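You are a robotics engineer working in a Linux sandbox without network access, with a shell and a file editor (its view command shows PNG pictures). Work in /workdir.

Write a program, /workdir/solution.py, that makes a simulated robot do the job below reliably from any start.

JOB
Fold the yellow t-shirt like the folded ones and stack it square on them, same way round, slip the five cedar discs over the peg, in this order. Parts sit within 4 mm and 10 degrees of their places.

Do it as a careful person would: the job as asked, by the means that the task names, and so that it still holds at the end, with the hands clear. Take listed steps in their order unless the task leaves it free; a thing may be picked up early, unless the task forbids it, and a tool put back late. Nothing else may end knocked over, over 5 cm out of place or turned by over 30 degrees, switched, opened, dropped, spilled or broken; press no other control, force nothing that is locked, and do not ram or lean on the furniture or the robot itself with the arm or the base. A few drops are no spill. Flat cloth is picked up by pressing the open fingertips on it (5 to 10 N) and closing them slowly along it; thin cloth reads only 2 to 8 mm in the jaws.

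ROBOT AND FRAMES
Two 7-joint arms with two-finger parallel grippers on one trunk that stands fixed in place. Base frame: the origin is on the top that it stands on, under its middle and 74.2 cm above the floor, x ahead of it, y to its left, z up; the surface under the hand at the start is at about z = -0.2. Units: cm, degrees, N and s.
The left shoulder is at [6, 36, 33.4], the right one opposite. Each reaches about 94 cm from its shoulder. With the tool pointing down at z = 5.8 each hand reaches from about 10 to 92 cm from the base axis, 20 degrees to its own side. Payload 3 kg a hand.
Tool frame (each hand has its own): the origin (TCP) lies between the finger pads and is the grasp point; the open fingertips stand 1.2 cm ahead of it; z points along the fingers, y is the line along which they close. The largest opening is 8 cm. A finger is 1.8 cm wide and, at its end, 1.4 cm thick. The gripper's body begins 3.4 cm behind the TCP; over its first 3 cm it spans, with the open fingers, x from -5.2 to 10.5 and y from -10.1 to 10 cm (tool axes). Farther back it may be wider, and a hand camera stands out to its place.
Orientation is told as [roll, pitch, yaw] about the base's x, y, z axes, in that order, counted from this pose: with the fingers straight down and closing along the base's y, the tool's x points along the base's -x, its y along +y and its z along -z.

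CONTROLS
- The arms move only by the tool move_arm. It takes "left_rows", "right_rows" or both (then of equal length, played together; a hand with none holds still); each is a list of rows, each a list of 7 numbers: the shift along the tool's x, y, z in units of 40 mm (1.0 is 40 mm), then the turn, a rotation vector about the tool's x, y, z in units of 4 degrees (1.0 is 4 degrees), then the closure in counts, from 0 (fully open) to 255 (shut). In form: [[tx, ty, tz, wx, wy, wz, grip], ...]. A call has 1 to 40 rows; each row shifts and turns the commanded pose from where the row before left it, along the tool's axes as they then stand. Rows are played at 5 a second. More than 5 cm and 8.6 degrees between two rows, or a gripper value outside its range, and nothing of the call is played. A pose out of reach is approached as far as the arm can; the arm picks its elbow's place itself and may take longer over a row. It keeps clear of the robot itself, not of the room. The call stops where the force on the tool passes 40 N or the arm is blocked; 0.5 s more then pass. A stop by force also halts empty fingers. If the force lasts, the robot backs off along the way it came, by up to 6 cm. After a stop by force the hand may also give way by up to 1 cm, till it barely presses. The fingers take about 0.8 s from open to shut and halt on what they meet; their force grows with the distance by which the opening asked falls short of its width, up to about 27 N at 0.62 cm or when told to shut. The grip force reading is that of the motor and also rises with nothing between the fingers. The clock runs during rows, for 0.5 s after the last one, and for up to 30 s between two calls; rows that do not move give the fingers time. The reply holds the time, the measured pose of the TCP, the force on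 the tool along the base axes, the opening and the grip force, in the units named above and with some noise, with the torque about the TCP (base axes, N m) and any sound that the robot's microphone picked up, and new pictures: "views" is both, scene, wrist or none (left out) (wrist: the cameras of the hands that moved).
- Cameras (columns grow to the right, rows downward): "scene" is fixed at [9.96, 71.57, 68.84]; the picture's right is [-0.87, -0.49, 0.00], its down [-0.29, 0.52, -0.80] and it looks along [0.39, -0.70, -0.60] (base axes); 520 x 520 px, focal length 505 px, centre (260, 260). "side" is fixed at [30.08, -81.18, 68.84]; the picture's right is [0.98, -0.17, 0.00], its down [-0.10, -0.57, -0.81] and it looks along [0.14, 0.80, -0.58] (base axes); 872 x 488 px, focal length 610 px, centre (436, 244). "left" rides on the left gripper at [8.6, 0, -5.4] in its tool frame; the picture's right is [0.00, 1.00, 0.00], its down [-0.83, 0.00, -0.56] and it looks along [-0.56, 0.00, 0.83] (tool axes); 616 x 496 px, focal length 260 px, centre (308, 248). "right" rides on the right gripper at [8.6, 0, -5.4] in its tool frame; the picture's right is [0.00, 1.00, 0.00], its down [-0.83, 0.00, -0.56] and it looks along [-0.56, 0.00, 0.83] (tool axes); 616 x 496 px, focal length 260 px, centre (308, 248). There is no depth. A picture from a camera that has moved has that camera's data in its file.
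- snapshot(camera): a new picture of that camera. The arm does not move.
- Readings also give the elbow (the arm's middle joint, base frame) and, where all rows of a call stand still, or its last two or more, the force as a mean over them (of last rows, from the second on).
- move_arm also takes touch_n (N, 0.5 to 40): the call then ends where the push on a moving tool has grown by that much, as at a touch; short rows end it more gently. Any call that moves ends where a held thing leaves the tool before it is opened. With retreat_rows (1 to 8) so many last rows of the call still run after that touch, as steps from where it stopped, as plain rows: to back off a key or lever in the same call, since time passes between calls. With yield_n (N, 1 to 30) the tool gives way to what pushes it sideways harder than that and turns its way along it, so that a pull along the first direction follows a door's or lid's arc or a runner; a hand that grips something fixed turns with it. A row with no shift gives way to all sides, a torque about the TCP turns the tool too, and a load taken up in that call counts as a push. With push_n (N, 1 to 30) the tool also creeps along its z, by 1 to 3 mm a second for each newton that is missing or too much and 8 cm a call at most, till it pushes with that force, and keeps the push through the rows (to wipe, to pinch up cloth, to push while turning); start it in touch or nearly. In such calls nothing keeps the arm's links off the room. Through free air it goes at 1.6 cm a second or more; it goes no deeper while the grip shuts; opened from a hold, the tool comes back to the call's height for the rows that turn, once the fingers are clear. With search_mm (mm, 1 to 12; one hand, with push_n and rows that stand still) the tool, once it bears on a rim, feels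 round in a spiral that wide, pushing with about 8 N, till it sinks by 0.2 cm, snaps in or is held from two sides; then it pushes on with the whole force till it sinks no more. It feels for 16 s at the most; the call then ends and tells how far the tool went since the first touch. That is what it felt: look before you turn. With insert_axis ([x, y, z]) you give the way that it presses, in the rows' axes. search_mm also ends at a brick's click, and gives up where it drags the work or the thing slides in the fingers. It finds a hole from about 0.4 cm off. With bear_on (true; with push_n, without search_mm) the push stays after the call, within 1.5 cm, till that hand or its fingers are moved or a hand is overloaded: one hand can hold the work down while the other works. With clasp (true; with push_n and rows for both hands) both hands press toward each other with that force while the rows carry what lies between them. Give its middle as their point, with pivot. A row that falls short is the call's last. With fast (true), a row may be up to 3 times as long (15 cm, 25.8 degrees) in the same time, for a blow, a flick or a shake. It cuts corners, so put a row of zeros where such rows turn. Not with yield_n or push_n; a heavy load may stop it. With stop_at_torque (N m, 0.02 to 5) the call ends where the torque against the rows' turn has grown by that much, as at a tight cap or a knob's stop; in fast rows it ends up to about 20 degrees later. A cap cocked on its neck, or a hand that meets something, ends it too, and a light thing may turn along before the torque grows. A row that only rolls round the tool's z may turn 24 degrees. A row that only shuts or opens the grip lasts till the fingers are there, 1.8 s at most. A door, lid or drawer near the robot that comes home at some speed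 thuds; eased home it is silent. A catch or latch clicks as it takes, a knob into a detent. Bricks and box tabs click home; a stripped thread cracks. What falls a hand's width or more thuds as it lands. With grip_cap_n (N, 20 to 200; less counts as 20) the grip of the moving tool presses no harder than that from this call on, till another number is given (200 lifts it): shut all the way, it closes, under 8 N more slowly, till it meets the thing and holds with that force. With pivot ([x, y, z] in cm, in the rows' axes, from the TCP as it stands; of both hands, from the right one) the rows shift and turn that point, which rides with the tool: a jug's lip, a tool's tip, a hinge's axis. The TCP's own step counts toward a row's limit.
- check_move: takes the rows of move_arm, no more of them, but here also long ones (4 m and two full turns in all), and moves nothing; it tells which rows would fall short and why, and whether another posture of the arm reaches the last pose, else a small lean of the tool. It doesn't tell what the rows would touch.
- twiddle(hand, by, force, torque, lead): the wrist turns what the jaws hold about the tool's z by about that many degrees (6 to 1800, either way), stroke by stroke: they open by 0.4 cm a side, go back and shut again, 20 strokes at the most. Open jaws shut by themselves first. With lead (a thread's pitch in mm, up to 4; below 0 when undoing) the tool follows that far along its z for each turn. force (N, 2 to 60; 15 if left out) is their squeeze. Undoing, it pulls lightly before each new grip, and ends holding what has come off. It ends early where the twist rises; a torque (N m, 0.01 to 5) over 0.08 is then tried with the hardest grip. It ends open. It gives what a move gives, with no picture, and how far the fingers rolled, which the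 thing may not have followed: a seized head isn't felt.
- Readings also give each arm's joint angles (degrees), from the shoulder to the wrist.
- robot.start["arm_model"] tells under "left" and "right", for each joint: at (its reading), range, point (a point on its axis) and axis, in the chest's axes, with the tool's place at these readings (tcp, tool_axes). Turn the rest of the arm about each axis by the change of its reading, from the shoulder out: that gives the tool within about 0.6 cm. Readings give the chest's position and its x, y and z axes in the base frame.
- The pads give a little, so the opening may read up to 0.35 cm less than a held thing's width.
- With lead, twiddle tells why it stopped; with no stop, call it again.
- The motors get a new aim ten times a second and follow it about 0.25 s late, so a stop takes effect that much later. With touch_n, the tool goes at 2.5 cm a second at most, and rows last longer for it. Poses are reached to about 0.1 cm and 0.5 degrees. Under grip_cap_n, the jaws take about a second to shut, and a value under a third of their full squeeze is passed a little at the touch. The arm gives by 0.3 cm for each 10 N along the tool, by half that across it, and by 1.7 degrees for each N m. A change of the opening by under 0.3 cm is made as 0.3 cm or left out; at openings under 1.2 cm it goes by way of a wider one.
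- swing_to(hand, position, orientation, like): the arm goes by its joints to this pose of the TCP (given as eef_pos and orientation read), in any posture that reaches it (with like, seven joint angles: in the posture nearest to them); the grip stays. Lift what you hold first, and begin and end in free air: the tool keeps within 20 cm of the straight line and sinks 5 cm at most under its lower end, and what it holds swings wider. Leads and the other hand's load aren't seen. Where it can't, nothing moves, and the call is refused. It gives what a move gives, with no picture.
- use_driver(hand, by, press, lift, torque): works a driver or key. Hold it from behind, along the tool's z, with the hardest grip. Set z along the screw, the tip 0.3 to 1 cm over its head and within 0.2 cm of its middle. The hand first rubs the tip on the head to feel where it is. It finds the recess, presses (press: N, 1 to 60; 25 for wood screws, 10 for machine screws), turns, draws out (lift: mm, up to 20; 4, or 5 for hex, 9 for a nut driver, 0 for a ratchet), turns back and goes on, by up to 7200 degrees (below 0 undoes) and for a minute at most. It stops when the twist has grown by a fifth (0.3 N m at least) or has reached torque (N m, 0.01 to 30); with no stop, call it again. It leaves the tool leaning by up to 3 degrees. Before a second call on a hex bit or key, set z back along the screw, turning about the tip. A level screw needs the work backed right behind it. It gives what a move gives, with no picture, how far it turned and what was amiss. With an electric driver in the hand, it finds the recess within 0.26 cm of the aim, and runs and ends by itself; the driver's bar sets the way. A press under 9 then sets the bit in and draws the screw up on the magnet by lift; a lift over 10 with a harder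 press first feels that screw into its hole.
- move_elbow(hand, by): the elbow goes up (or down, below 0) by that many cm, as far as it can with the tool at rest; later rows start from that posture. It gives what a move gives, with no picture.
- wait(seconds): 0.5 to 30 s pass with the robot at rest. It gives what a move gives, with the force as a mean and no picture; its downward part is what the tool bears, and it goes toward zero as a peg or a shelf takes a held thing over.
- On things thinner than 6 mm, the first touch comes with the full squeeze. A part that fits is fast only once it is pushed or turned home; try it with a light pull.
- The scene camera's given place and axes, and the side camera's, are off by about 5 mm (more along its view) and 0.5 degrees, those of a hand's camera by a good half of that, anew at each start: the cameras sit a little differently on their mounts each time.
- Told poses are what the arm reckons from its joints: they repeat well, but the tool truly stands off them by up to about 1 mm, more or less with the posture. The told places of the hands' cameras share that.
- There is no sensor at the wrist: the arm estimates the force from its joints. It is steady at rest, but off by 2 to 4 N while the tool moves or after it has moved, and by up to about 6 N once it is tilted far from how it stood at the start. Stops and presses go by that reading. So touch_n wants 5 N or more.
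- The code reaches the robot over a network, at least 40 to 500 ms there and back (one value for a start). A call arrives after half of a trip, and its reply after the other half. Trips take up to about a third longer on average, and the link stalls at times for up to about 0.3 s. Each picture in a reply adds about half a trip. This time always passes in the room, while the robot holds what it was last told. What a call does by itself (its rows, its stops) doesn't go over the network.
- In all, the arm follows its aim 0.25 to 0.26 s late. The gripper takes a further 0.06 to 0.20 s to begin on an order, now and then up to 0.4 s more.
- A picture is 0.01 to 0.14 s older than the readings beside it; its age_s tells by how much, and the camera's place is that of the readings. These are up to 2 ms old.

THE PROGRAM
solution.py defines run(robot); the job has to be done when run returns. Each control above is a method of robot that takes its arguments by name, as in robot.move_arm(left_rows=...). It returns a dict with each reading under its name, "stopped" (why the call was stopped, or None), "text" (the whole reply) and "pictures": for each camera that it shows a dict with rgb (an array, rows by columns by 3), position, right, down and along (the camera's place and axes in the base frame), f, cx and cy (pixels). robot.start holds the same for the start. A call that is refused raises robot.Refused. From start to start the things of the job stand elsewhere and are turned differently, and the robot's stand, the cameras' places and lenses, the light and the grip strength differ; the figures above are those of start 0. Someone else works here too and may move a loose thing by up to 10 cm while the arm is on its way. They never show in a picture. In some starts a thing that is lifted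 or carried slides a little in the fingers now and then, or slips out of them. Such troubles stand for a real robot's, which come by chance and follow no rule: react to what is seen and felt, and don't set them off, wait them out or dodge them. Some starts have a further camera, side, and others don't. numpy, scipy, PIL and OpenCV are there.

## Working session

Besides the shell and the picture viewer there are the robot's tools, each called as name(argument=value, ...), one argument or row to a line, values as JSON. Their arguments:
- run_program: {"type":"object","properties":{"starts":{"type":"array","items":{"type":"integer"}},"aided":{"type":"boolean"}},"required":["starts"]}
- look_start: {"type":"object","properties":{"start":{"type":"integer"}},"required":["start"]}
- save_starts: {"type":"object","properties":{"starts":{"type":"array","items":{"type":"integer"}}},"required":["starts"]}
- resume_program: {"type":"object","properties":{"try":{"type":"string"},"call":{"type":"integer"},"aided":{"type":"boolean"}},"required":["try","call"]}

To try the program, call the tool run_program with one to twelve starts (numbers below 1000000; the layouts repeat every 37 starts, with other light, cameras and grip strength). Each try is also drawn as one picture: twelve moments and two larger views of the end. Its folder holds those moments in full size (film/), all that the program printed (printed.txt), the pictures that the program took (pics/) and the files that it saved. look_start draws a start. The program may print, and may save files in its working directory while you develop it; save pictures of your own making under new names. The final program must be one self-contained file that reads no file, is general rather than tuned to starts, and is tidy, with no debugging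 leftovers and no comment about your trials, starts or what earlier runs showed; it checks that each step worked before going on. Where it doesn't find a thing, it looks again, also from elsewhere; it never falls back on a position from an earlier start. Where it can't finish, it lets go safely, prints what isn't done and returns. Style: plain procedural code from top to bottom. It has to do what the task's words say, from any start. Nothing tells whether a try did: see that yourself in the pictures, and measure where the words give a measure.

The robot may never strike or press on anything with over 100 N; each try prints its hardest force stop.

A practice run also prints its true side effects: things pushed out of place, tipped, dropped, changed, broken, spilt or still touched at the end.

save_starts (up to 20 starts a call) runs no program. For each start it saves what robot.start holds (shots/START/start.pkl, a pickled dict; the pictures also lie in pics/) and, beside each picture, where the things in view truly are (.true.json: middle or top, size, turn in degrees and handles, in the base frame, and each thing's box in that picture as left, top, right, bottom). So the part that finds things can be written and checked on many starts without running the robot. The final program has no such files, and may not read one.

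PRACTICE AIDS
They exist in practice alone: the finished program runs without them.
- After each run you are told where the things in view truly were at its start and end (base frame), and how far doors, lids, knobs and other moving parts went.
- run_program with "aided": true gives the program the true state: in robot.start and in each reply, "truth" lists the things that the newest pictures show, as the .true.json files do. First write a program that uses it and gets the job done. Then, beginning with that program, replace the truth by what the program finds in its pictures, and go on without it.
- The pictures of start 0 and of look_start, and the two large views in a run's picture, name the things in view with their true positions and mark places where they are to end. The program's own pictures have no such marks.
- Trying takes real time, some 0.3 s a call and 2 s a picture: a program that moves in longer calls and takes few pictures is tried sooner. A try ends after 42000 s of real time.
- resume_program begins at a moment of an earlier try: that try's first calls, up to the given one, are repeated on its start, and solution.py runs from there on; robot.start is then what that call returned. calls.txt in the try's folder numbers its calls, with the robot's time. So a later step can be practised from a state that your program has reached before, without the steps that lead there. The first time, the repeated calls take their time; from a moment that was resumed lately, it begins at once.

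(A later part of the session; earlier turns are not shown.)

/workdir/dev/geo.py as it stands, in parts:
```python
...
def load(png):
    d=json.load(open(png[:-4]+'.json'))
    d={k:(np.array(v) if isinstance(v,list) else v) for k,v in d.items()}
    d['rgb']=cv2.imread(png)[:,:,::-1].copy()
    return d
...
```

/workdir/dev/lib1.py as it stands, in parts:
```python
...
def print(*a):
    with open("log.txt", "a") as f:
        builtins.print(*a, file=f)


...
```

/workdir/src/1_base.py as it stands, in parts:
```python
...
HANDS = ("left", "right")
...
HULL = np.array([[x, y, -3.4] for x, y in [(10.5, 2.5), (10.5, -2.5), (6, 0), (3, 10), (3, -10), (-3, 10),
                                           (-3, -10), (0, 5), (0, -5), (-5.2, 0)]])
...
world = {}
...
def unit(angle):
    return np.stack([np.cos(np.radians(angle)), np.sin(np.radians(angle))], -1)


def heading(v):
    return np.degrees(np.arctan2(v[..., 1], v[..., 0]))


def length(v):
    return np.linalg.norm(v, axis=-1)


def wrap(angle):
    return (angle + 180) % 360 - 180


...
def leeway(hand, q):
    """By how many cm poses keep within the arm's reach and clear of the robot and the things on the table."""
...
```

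run_program(
  starts=[0,18],
  aided=true,
)

```text
start 0: the program ran to its end; ended at 162 s after 901 calls; force stops 0; side effects: none; picture: runs/015_start0/film.png
truly, at the start (base frame, cm): yellow t-shirt middle [60.0, -36.0, 2.8], its own corners (two of the hem, then the upper outer ends) [[56.8, -37.1, 0.6], [59.3, -37.8, -0.1], [65.7, -44.7, -0.1], [57.5, -26.0, -0.1]], the middle of its top edge [64.4, -34.4, 0.0], 21% lying open; cedar disc middle [30.3, -2.8, 1.2], turned 84.0 degrees; cedar disc middle [28.7, 7.2, 1.4], turned 96.0 degrees; cedar disc middle [28.0, 13.8, 1.4], turned 96.0 degrees; cedar disc middle [27.4, 20.4, 1.4], turned 96.0 degrees; cedar disc middle [22.7, 29.6, 1.1], turned 67.0 degrees; folded green t-shirt middle [55.0, 21.5, 3.7], turned 97.0 degrees; folded blue t-shirt middle [55.0, 22.4, 1.6], turned 94.0 degrees; washing board middle [50.8, 21.6, 4.6], turned 96.0 degrees; orange towel middle [59.0, 49.4, 2.3], its own corners [[58.5, 57.5, 0.3], [49.4, 46.6, 1.3], [68.5, 45.3, 0.1], [55.1, 55.1, 5.1]], 24% lying open; cedar board middle [28.0, 13.8, 0.2], turned 96.0 degrees
truly, at the end (base frame, cm): yellow t-shirt middle [60.0, -36.0, 2.8], its own corners (two of the hem, then the upper outer ends) [[56.8, -37.1, 0.6], [59.3, -37.8, -0.1], [65.7, -44.7, -0.1], [57.5, -26.0, -0.1]], the middle of its top edge [64.4, -34.4, 0.0], 21% lying open; cedar disc middle [30.3, -2.8, 1.2], turned 84.0 degrees; cedar disc middle [28.7, 7.2, 1.4], turned 96.0 degrees; cedar disc middle [28.0, 13.8, 1.4], turned 96.0 degrees; cedar disc middle [27.4, 20.4, 1.4], turned 96.0 degrees; cedar disc middle [22.7, 29.6, 1.1], turned 67.0 degrees; cedar board middle [28.0, 13.8, 0.2], turned 96.0 degrees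; folded green t-shirt middle [55.0, 21.5, 3.7], turned 97.0 degrees; washing board middle [50.8, 21.6, 4.6], turned 96.0 degrees; folded blue t-shirt middle [55.0, 22.4, 1.6], turned 94.0 degrees

start 18: the program ran to its end; ended at 300 s after 901 calls; force stops 0; side effects: none; picture: runs/015_start18/film.png
truly, at the start (base frame, cm): yellow t-shirt middle [49.2, -25.8, 3.0], its own corners (two of the hem, then the upper outer ends) [[46.1, -27.1, 0.8], [48.7, -27.6, 0.1], [55.5, -34.0, 0.1], [45.9, -15.9, 0.1]], the middle of its top edge [53.5, -23.8, 0.1], 21% lying open; cedar disc middle [23.6, 11.5, 1.6], turned 81.0 degrees; cedar disc middle [24.7, 18.0, 1.6], turned 81.0 degrees; cedar disc middle [23.4, 24.4, 1.6], turned 46.0 degrees; cedar disc middle [26.8, 31.1, 1.6], turned 81.0 degrees; cedar disc middle [25.6, 38.4, 1.6], turned -21.0 degrees; orange towel middle [65.0, 50.9, 2.5], its own corners [[66.6, 58.8, 0.5], [55.0, 50.6, 1.4], [73.1, 44.4, 0.3], [62.6, 57.4, 5.3]], 24% lying open; folded green t-shirt middle [53.8, 25.0, 3.9], turned 82.0 degrees; folded blue t-shirt middle [54.0, 25.8, 1.8], turned 79.0 degrees; washing board middle [49.8, 26.1, 4.8], turned 81.0 degrees
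truly, at the end (base frame, cm): yellow t-shirt middle [49.2, -25.8, 3.0], its own corners (two of the hem, then the upper outer ends) [[46.1, -27.1, 0.8], [48.7, -27.6, 0.1], [55.5, -34.0, 0.1], [45.9, -15.9, 0.1]], the middle of its top edge [53.5, -23.8, 0.1], 21% lying open; cedar disc middle [23.6, 11.5, 1.6], turned 81.0 degrees; cedar disc middle [24.7, 18.0, 1.6], turned 81.0 degrees; cedar disc middle [23.4, 24.4, 1.6], turned 46.0 degrees; cedar disc middle [26.8, 31.1, 1.6], turned 81.0 degrees; cedar disc middle [25.6, 38.4, 1.6], turned -21.0 degrees; cedar board middle [25.8, 24.5, 0.4], turned 81.0 degrees; folded green t-shirt middle [53.8, 25.0, 3.9], turned 82.0 degrees; washing board middle [49.8, 26.1, 4.8], turned 81.0 degrees; folded blue t-shirt middle [54.0, 25.8, 1.8], turned 79.0 degrees; orange towel middle [65.0, 50.9, 2.5], its own corners [[66.6, 58.8, 0.5], [55.0, 50.6, 1.4], [73.1, 44.4, 0.3], [62.6, 57.4, 5.3]], 24% lying open
```

```bash
cd /workdir; python3 - <<'EOF'
import pickle,re,collections,numpy as np
D=sum([pickle.load(open('runs/015_start%d/data.pkl'%s,'rb')) for s in (0,18)],[])
c=collections.Counter(re.sub(r'-?[\d.]+','#',x[5])[:150] for x in D)
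for k,v in c.most_common(14): print(v,k)
print(D[0][5],D[0][6])
c=collections.Counter(m for x in D for m in re.findall(r'row \d: ([^;]*);',x[5])[-1:]); print(c)
EOF
```

```text
832 every row is in reach
158 left hand would fall short: row # (row #: the arm would meet the robot's body; short by # cm and # degrees; no clear posture reaches the last pose fro
146 right hand would fall short: row # (row #: the arm would meet the robot's body; short by # cm and # degrees; no clear posture reaches the last pose fr
92 left hand would fall short: row #, # (row #: the arm would meet the robot's body; short by # cm and # degrees; no clear posture reaches the last pose 
87 right hand would fall short: row #, # (row #: the arm would meet the robot's body; short by # cm and # degrees; no clear posture reaches the last pose
45 right hand would fall short: row #, # (row #: joint # at its end (# is at the shoulder); short by # cm and # degrees; another posture of the arm reach
37 right hand would fall short: row #, # (row #: the arm would meet the other arm; short by # cm and # degrees; no clear posture reaches the last pose fr
33 left hand would fall short: row #, # (row #: joint # at its end (# is at the shoulder); short by # cm and # degrees; another posture of the arm reache
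31 right hand would fall short: row #, # (row #: the arm would meet the other arm; short by # cm and # degrees; another posture of the arm reaches the la
28 right hand would fall short: row #, # (row #: the arm would meet the robot's body; short by # cm and # degrees; another posture of the arm reaches the
25 left hand would fall short: row #, # (row #: the arm would meet the other arm; short by # cm and # degrees; another posture of the arm reaches the las
25 left hand would fall short: row #, # (row #: the arm would meet the other arm; short by # cm and # degrees; no clear posture reaches the last pose fro
21 left hand would fall short: row # (row #: the arm would meet the robot's body; short by # cm and # degrees; another posture of the arm reaches the las
21 left hand would fall short: row #, # (row #: the arm would meet the robot's body; short by # cm and # degrees; another posture of the arm reaches the 
left hand would fall short: row 3, 4 (row 3: the arm would meet the robot's body; short by 0.4 cm and 0.0 degrees; no clear posture reaches the last pose from here; it does with the tool turned by [-19.0, 22.0, -5.0] degrees about the base axes) {'stopped': None, 'left hand would fall short': "row 3, 4 (row 3: the arm would meet the robot's body; short by 0.4 cm and 0.0 degrees; no clear posture reaches the last pose from here; it does with the tool turned by [-19.0, 22.0, -5.0] degrees about the base axes)", 'truth': [{'name': 'yellow t-shirt', 'centre': [60.0, -36.0, 2.8], 'corners': [[68.8, -30.2, 0.3], [50.3, -28.1, 1.7], [51.1, -38.0, 7.2], [66.9, -46.6, 0.0]], 'top_z': 9.8, 'own_corners': [[56.8, -37.1, 0.6], [59.3, -37.8, -0.1], [65.7, -44.7, -0.1], [57.5, -26.0, -0.1]], 'lies_open': 0.21, 'neck': [64.4, -34.4, 0.0]}, {'name': 'cedar disc', 'centre': [30.3,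 -2.8, 1.2], 'size': [3.6, 3.6, 1.6], 'yaw': 84.0, 'tilt': 21, 'foot_top_z': [-0.3, 2.7]}, {'name': 'cedar disc', 'centre': [28.7, 7.2, 1.4], 'size': [3.6, 3.6, 1.6], 'yaw': 96.0, 'tilt': 0, 'foot_top_z': [0.6, 2.2]}, {'name': 'cedar disc', 'centre': [28.0, 13.8, 1.4], 'size': [3.6, 3.6, 1.6], 'yaw': 96.0, 'tilt': 0, 'foot_top_z': [0.6, 2.2]}, {'name': 'cedar disc', 'centre': [27.4, 20.4, 1.4], 'size': [3.6, 3.6, 1.6], 'yaw': 96.0, 'tilt': 0, 'foot_top_z': [0.6, 2.2]}, {'name': 'cedar disc', 'centre': [22.7, 29.6, 1.1], 'size': [3.6, 3.6, 1.6], 'yaw': 67.0, 'tilt': 18, 'foot_top_z': [-0.4, 2.5]}, {'name': 'cedar board', 'centre': [28.0, 13.8, 0.2], 'size': [32.0, 5.5, 0.8], 'yaw': 96.0, 'tilt': 0, 'foot_top_z': [-0.2, 0.6]}, {'name': 'folded green t-shirt', 'centre': [55.0, 21.5, 3.7], 'size': [18.9, 22.9, 2.1], 'yaw': 97.0, 'tilt': 0, 'foot_top_z': [2.7, 4.7]}, {'name': 'washing board', 'centre': [50.8, 21.6, 4.6], 'size': [23.0, 35.0, 9.6], 'yaw': 96.0, 'tilt': 0, 'foot_top_z': [-0.2, 9.4]}, {'name': 'folded blue t-shirt', 'centre': [55.0, 22.4, 1.6], 'size': [18.9, 22.9, 2.1], 'yaw': 94.0, 'tilt': 0, 'foot_top_z': [0.3, 2.8]}], 'pictures': {}}
Counter({"the arm would meet the robot's body": 579, 'the arm would meet the other arm': 155, 'joint 4 at its end (1 is at the shoulder)': 151, 'joint 2, 4 at its end (1 is at the shoulder)': 50, 'joint 4, 7 at its end (1 is at the shoulder)': 18, 'joint 6 at its end (1 is at the shoulder)': 5, 'joint 4, 6 at its end (1 is at the shoulder)': 3, 'joint 1, 4 at its end (1 is at the shoulder)': 2, 'the arm is stretched': 2, 'joint 1, 7 at its end (1 is at the shoulder)': 1, 'joint 1, 2 at its end (1 is at the shoulder)': 1, "the arm can't take that pose from this posture": 1})
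```

```bash
cd /workdir; cat > dev/cal2.py <<'EOF'
import pickle,re,collections,numpy as np,cv2
exec(open('src/1_base.py').read()); world.update(obstacles={},table_z=0)
D=sum([pickle.load(open('runs/015_start%d/data.pkl'%s,'rb')) for s in (0,18)],[])
Q=np.array([x[1] for x in D]); H=np.array([x[0] for x in D]); room=np.array([x[4] for x in D])
rows=[re.findall(r'short: row ([\d, ]+) \(',x[5]) for x in D]
bad4=np.array([bool(r) and '4' in r[0] for r in rows]); bad3=np.array([bool(r) and '3' in r[0] for r in rows]); ok=np.array([not r for r in rows])
why=np.array([(re.findall(r'row \d: ([^;]*);',x[5])or[''])[0] for x in D])
if __name__=='__main__':
  for a in range(-6,4): m=(room>=a)&(room<a+1); print(a,m.sum(),'ok %.2f'%ok[m].mean(),'last ok %.2f'%(~bad4)[m].mean())
  im=np.full((700,1500,3),255,'uint8')
  for k,h in enumerate(HANDS):
    P=lambda p:(int(375+750*k-p[1]*13),int(560-p[0]*18))
    for q,o,x in zip(Q[H==h],ok[H==h],[d for d in D if d[0]==h]):
        if o:
            cv2.circle(im,P(q),3,(0,150,0) if x[2]>0 else (255,0,0),-1); cv2.line(im,P(q),P(q[:2]+q[4:]/20),(0,0,0),1); cv2.line(im,P(q),P(q[:2]-unit(q[3])*.7),(255,0,255),1)
        else: cv2.circle(im,P(q),1,(0,0,255),-1)
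    cv2.circle(im,P((0,0)),4,(0,0,0),-1)
  cv2.imwrite('view/a.jpg',im)
  r=length(Q[:,:2]-(1,0)); az=heading(Q[:,:2]-(1,0))
  for i in np.argsort(r):
    if ok[i] and r[i]<9: print(H[i],'r %.1f az %d cam %d lean %d side %d room %.1f'%(r[i],az[i],wrap(Q[i,3]+180-az[i]),D[i][2],D[i][3],room[i]))
EOF
python3 dev/cal2.py
```

```text
-6 326 ok 0.14 last ok 0.14
-5 358 ok 0.24 last ok 0.25
-4 328 ok 0.37 last ok 0.39
-3 262 ok 0.61 last ok 0.62
-2 210 ok 0.71 last ok 0.75
-1 143 ok 0.75 last ok 0.76
0 70 ok 0.86 last ok 0.87
1 38 ok 0.97 last ok 0.97
2 37 ok 1.00 last ok 1.00
3 28 ok 1.00 last ok 1.00
left r 8.1 az 0 cam -13 lean -23 side 0 room -2.6
left r 8.2 az 45 cam 1 lean -7 side 0 room -4.0
left r 8.3 az -33 cam -7 lean -6 side 0 room -3.9
right r 8.3 az -3 cam -127 lean 29 side -19 room -2.3
left r 8.3 az -41 cam -130 lean 23 side 0 room -2.7
right r 8.4 az -54 cam -138 lean 14 side 0 room -3.2
right r 8.4 az 38 cam -168 lean 33 side 0 room -6.0
right r 8.5 az -46 cam 54 lean -15 side 10 room -3.6
left r 8.5 az 50 cam -56 lean -16 side 0 room -3.4
right r 8.5 az -28 cam 29 lean 9 side 0 room -2.9
right r 8.5 az 39 cam 139 lean 19 side 8 room -3.1
right r 8.6 az 57 cam 167 lean 36 side 0 room -5.5
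left r 8.6 az 50 cam 171 lean 26 side -5 room -5.6
left r 8.6 az -48 cam -125 lean 25 side 0 room -2.7
left r 8.6 az 9 cam 15 lean -8 side 0 room -3.2
right r 8.7 az -7 cam -8 lean -13 side 16 room -3.2
right r 8.7 az 76 cam -22 lean -16 side 0 room -2.3
right r 8.7 az -6 cam 145 lean 31 side 0 room -5.1
left r 8.7 az 18 cam -149 lean 28 side -8 room -4.7
left r 8.8 az -29 cam 154 lean -6 side 0 room -4.3
right r 8.8 az 6 cam -132 lean 1 side -11 room -3.5
right r 8.9 az 47 cam 136 lean 33 side -6 room -4.5
left r 9.0 az 2 cam -128 lean 34 side 0 room -2.9
```

View /workdir/view/a.jpg

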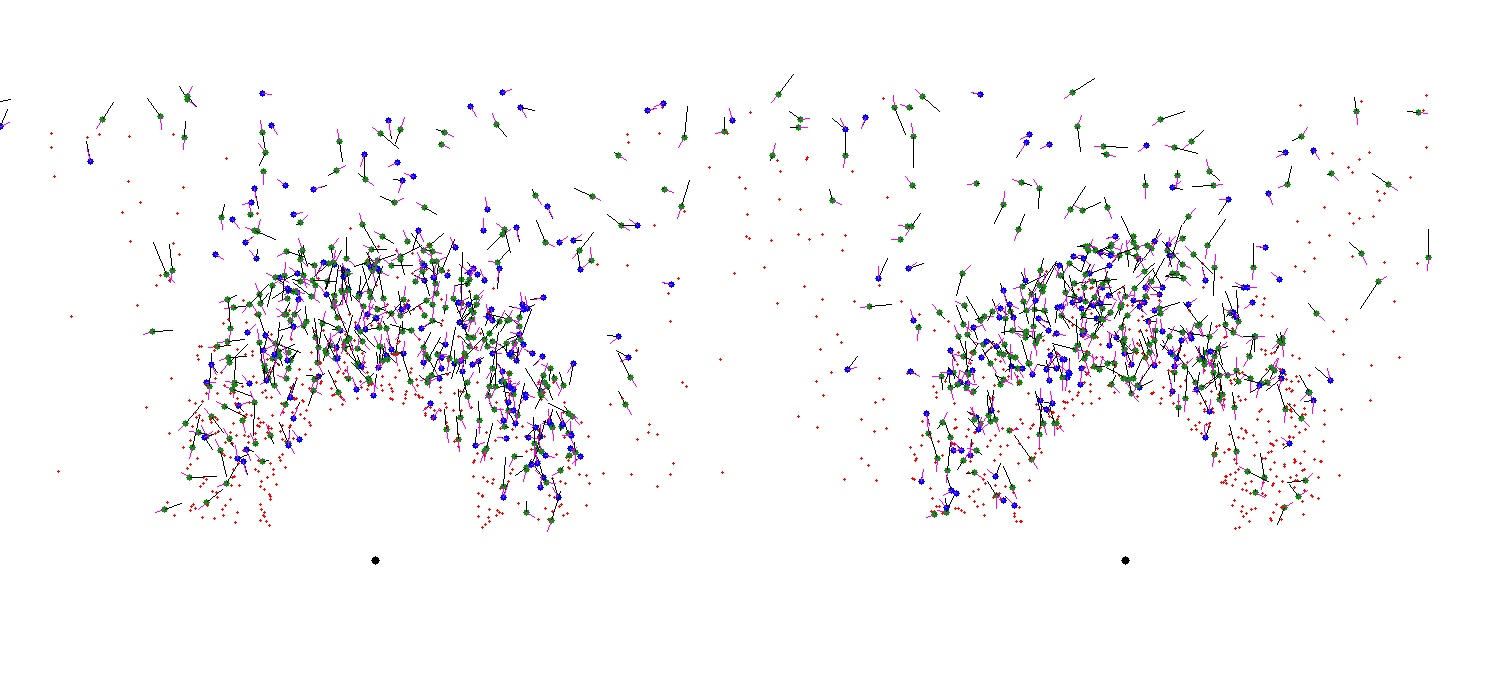

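```bash
cd /workdir; cat > /tmp/f.py <<'EOF'
__name__='x'
exec(open('dev/cal2.py').read())
from scipy import optimize
def model(p):
    global POSTS,HULL
    POSTS=[(p[0],p[1],p[2],0,120),(p[3],0,p[4],0,p[5]),(p[6],36,p[7],0,60),(p[6],-36,p[7],0,60),(6,36,p[8],27,40),(6,-36,p[8],27,40)]
    HULL[-1,0]=p[9]
    r=np.zeros(len(Q))
    for h in HANDS: r[H==h]=leeway(h,Q[H==h])
    return r
p0=np.array([0,-.5,2.5,1,6.5,16,6,9,12,-5.2])
loss=lambda p:np.log1p(np.exp(-np.where(bad4,-1,1)*model(p)*1.2)).sum()+.3*((p-p0)**2).sum()
p=optimize.minimize(loss,[0,-.5,2,0,4.5,12,6,8,11,-4],method='Powell',options=dict(maxfev=1500)).x
print(p.round(1)); 
for pp in (p,[0,-.5,2,0,4.5,13,6,9,12,-5.2]):
  r=model(pp)
  print([(a,int(((r>=a)&(r<a+1)).sum()),round(float((~bad4)[(r>=a)&(r<a+1)].mean()),2)) for a in range(-4,5)])
  print(collections.Counter(why[(r>.5)&bad4]))
EOF
python3 /tmp/f.py
```

```text
[-4.5  0.9  2.  -1.4  3.8 10.8  5.  10.1 13.5 -6.1]
[(-4, 155, 0.06), (-3, 189, 0.12), (-2, 219, 0.29), (-1, 200, 0.49), (0, 215, 0.61), (1, 197, 0.8), (2, 132, 0.92), (3, 114, 0.99), (4, 60, 1.0)]
Counter({np.str_("the arm would meet the robot's body"): 47, np.str_('the arm would meet the other arm'): 32, np.str_('joint 6 at its end (1 is at the shoulder)'): 4, np.str_('joint 4, 6 at its end (1 is at the shoulder)'): 1, np.str_("the arm can't take that pose from this posture"): 1, np.str_('joint 4 at its end (1 is at the shoulder)'): 1})
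[(-4, 254, 0.09), (-3, 274, 0.31), (-2, 246, 0.53), (-1, 212, 0.69), (0, 175, 0.77), (1, 122, 0.93), (2, 91, 0.9), (3, 55, 1.0), (4, 21, 1.0)]
Counter({np.str_('the arm would meet the other arm'): 27, np.str_("the arm would meet the robot's body"): 6, np.str_('joint 4, 6 at its end (1 is at the shoulder)'): 1})
```

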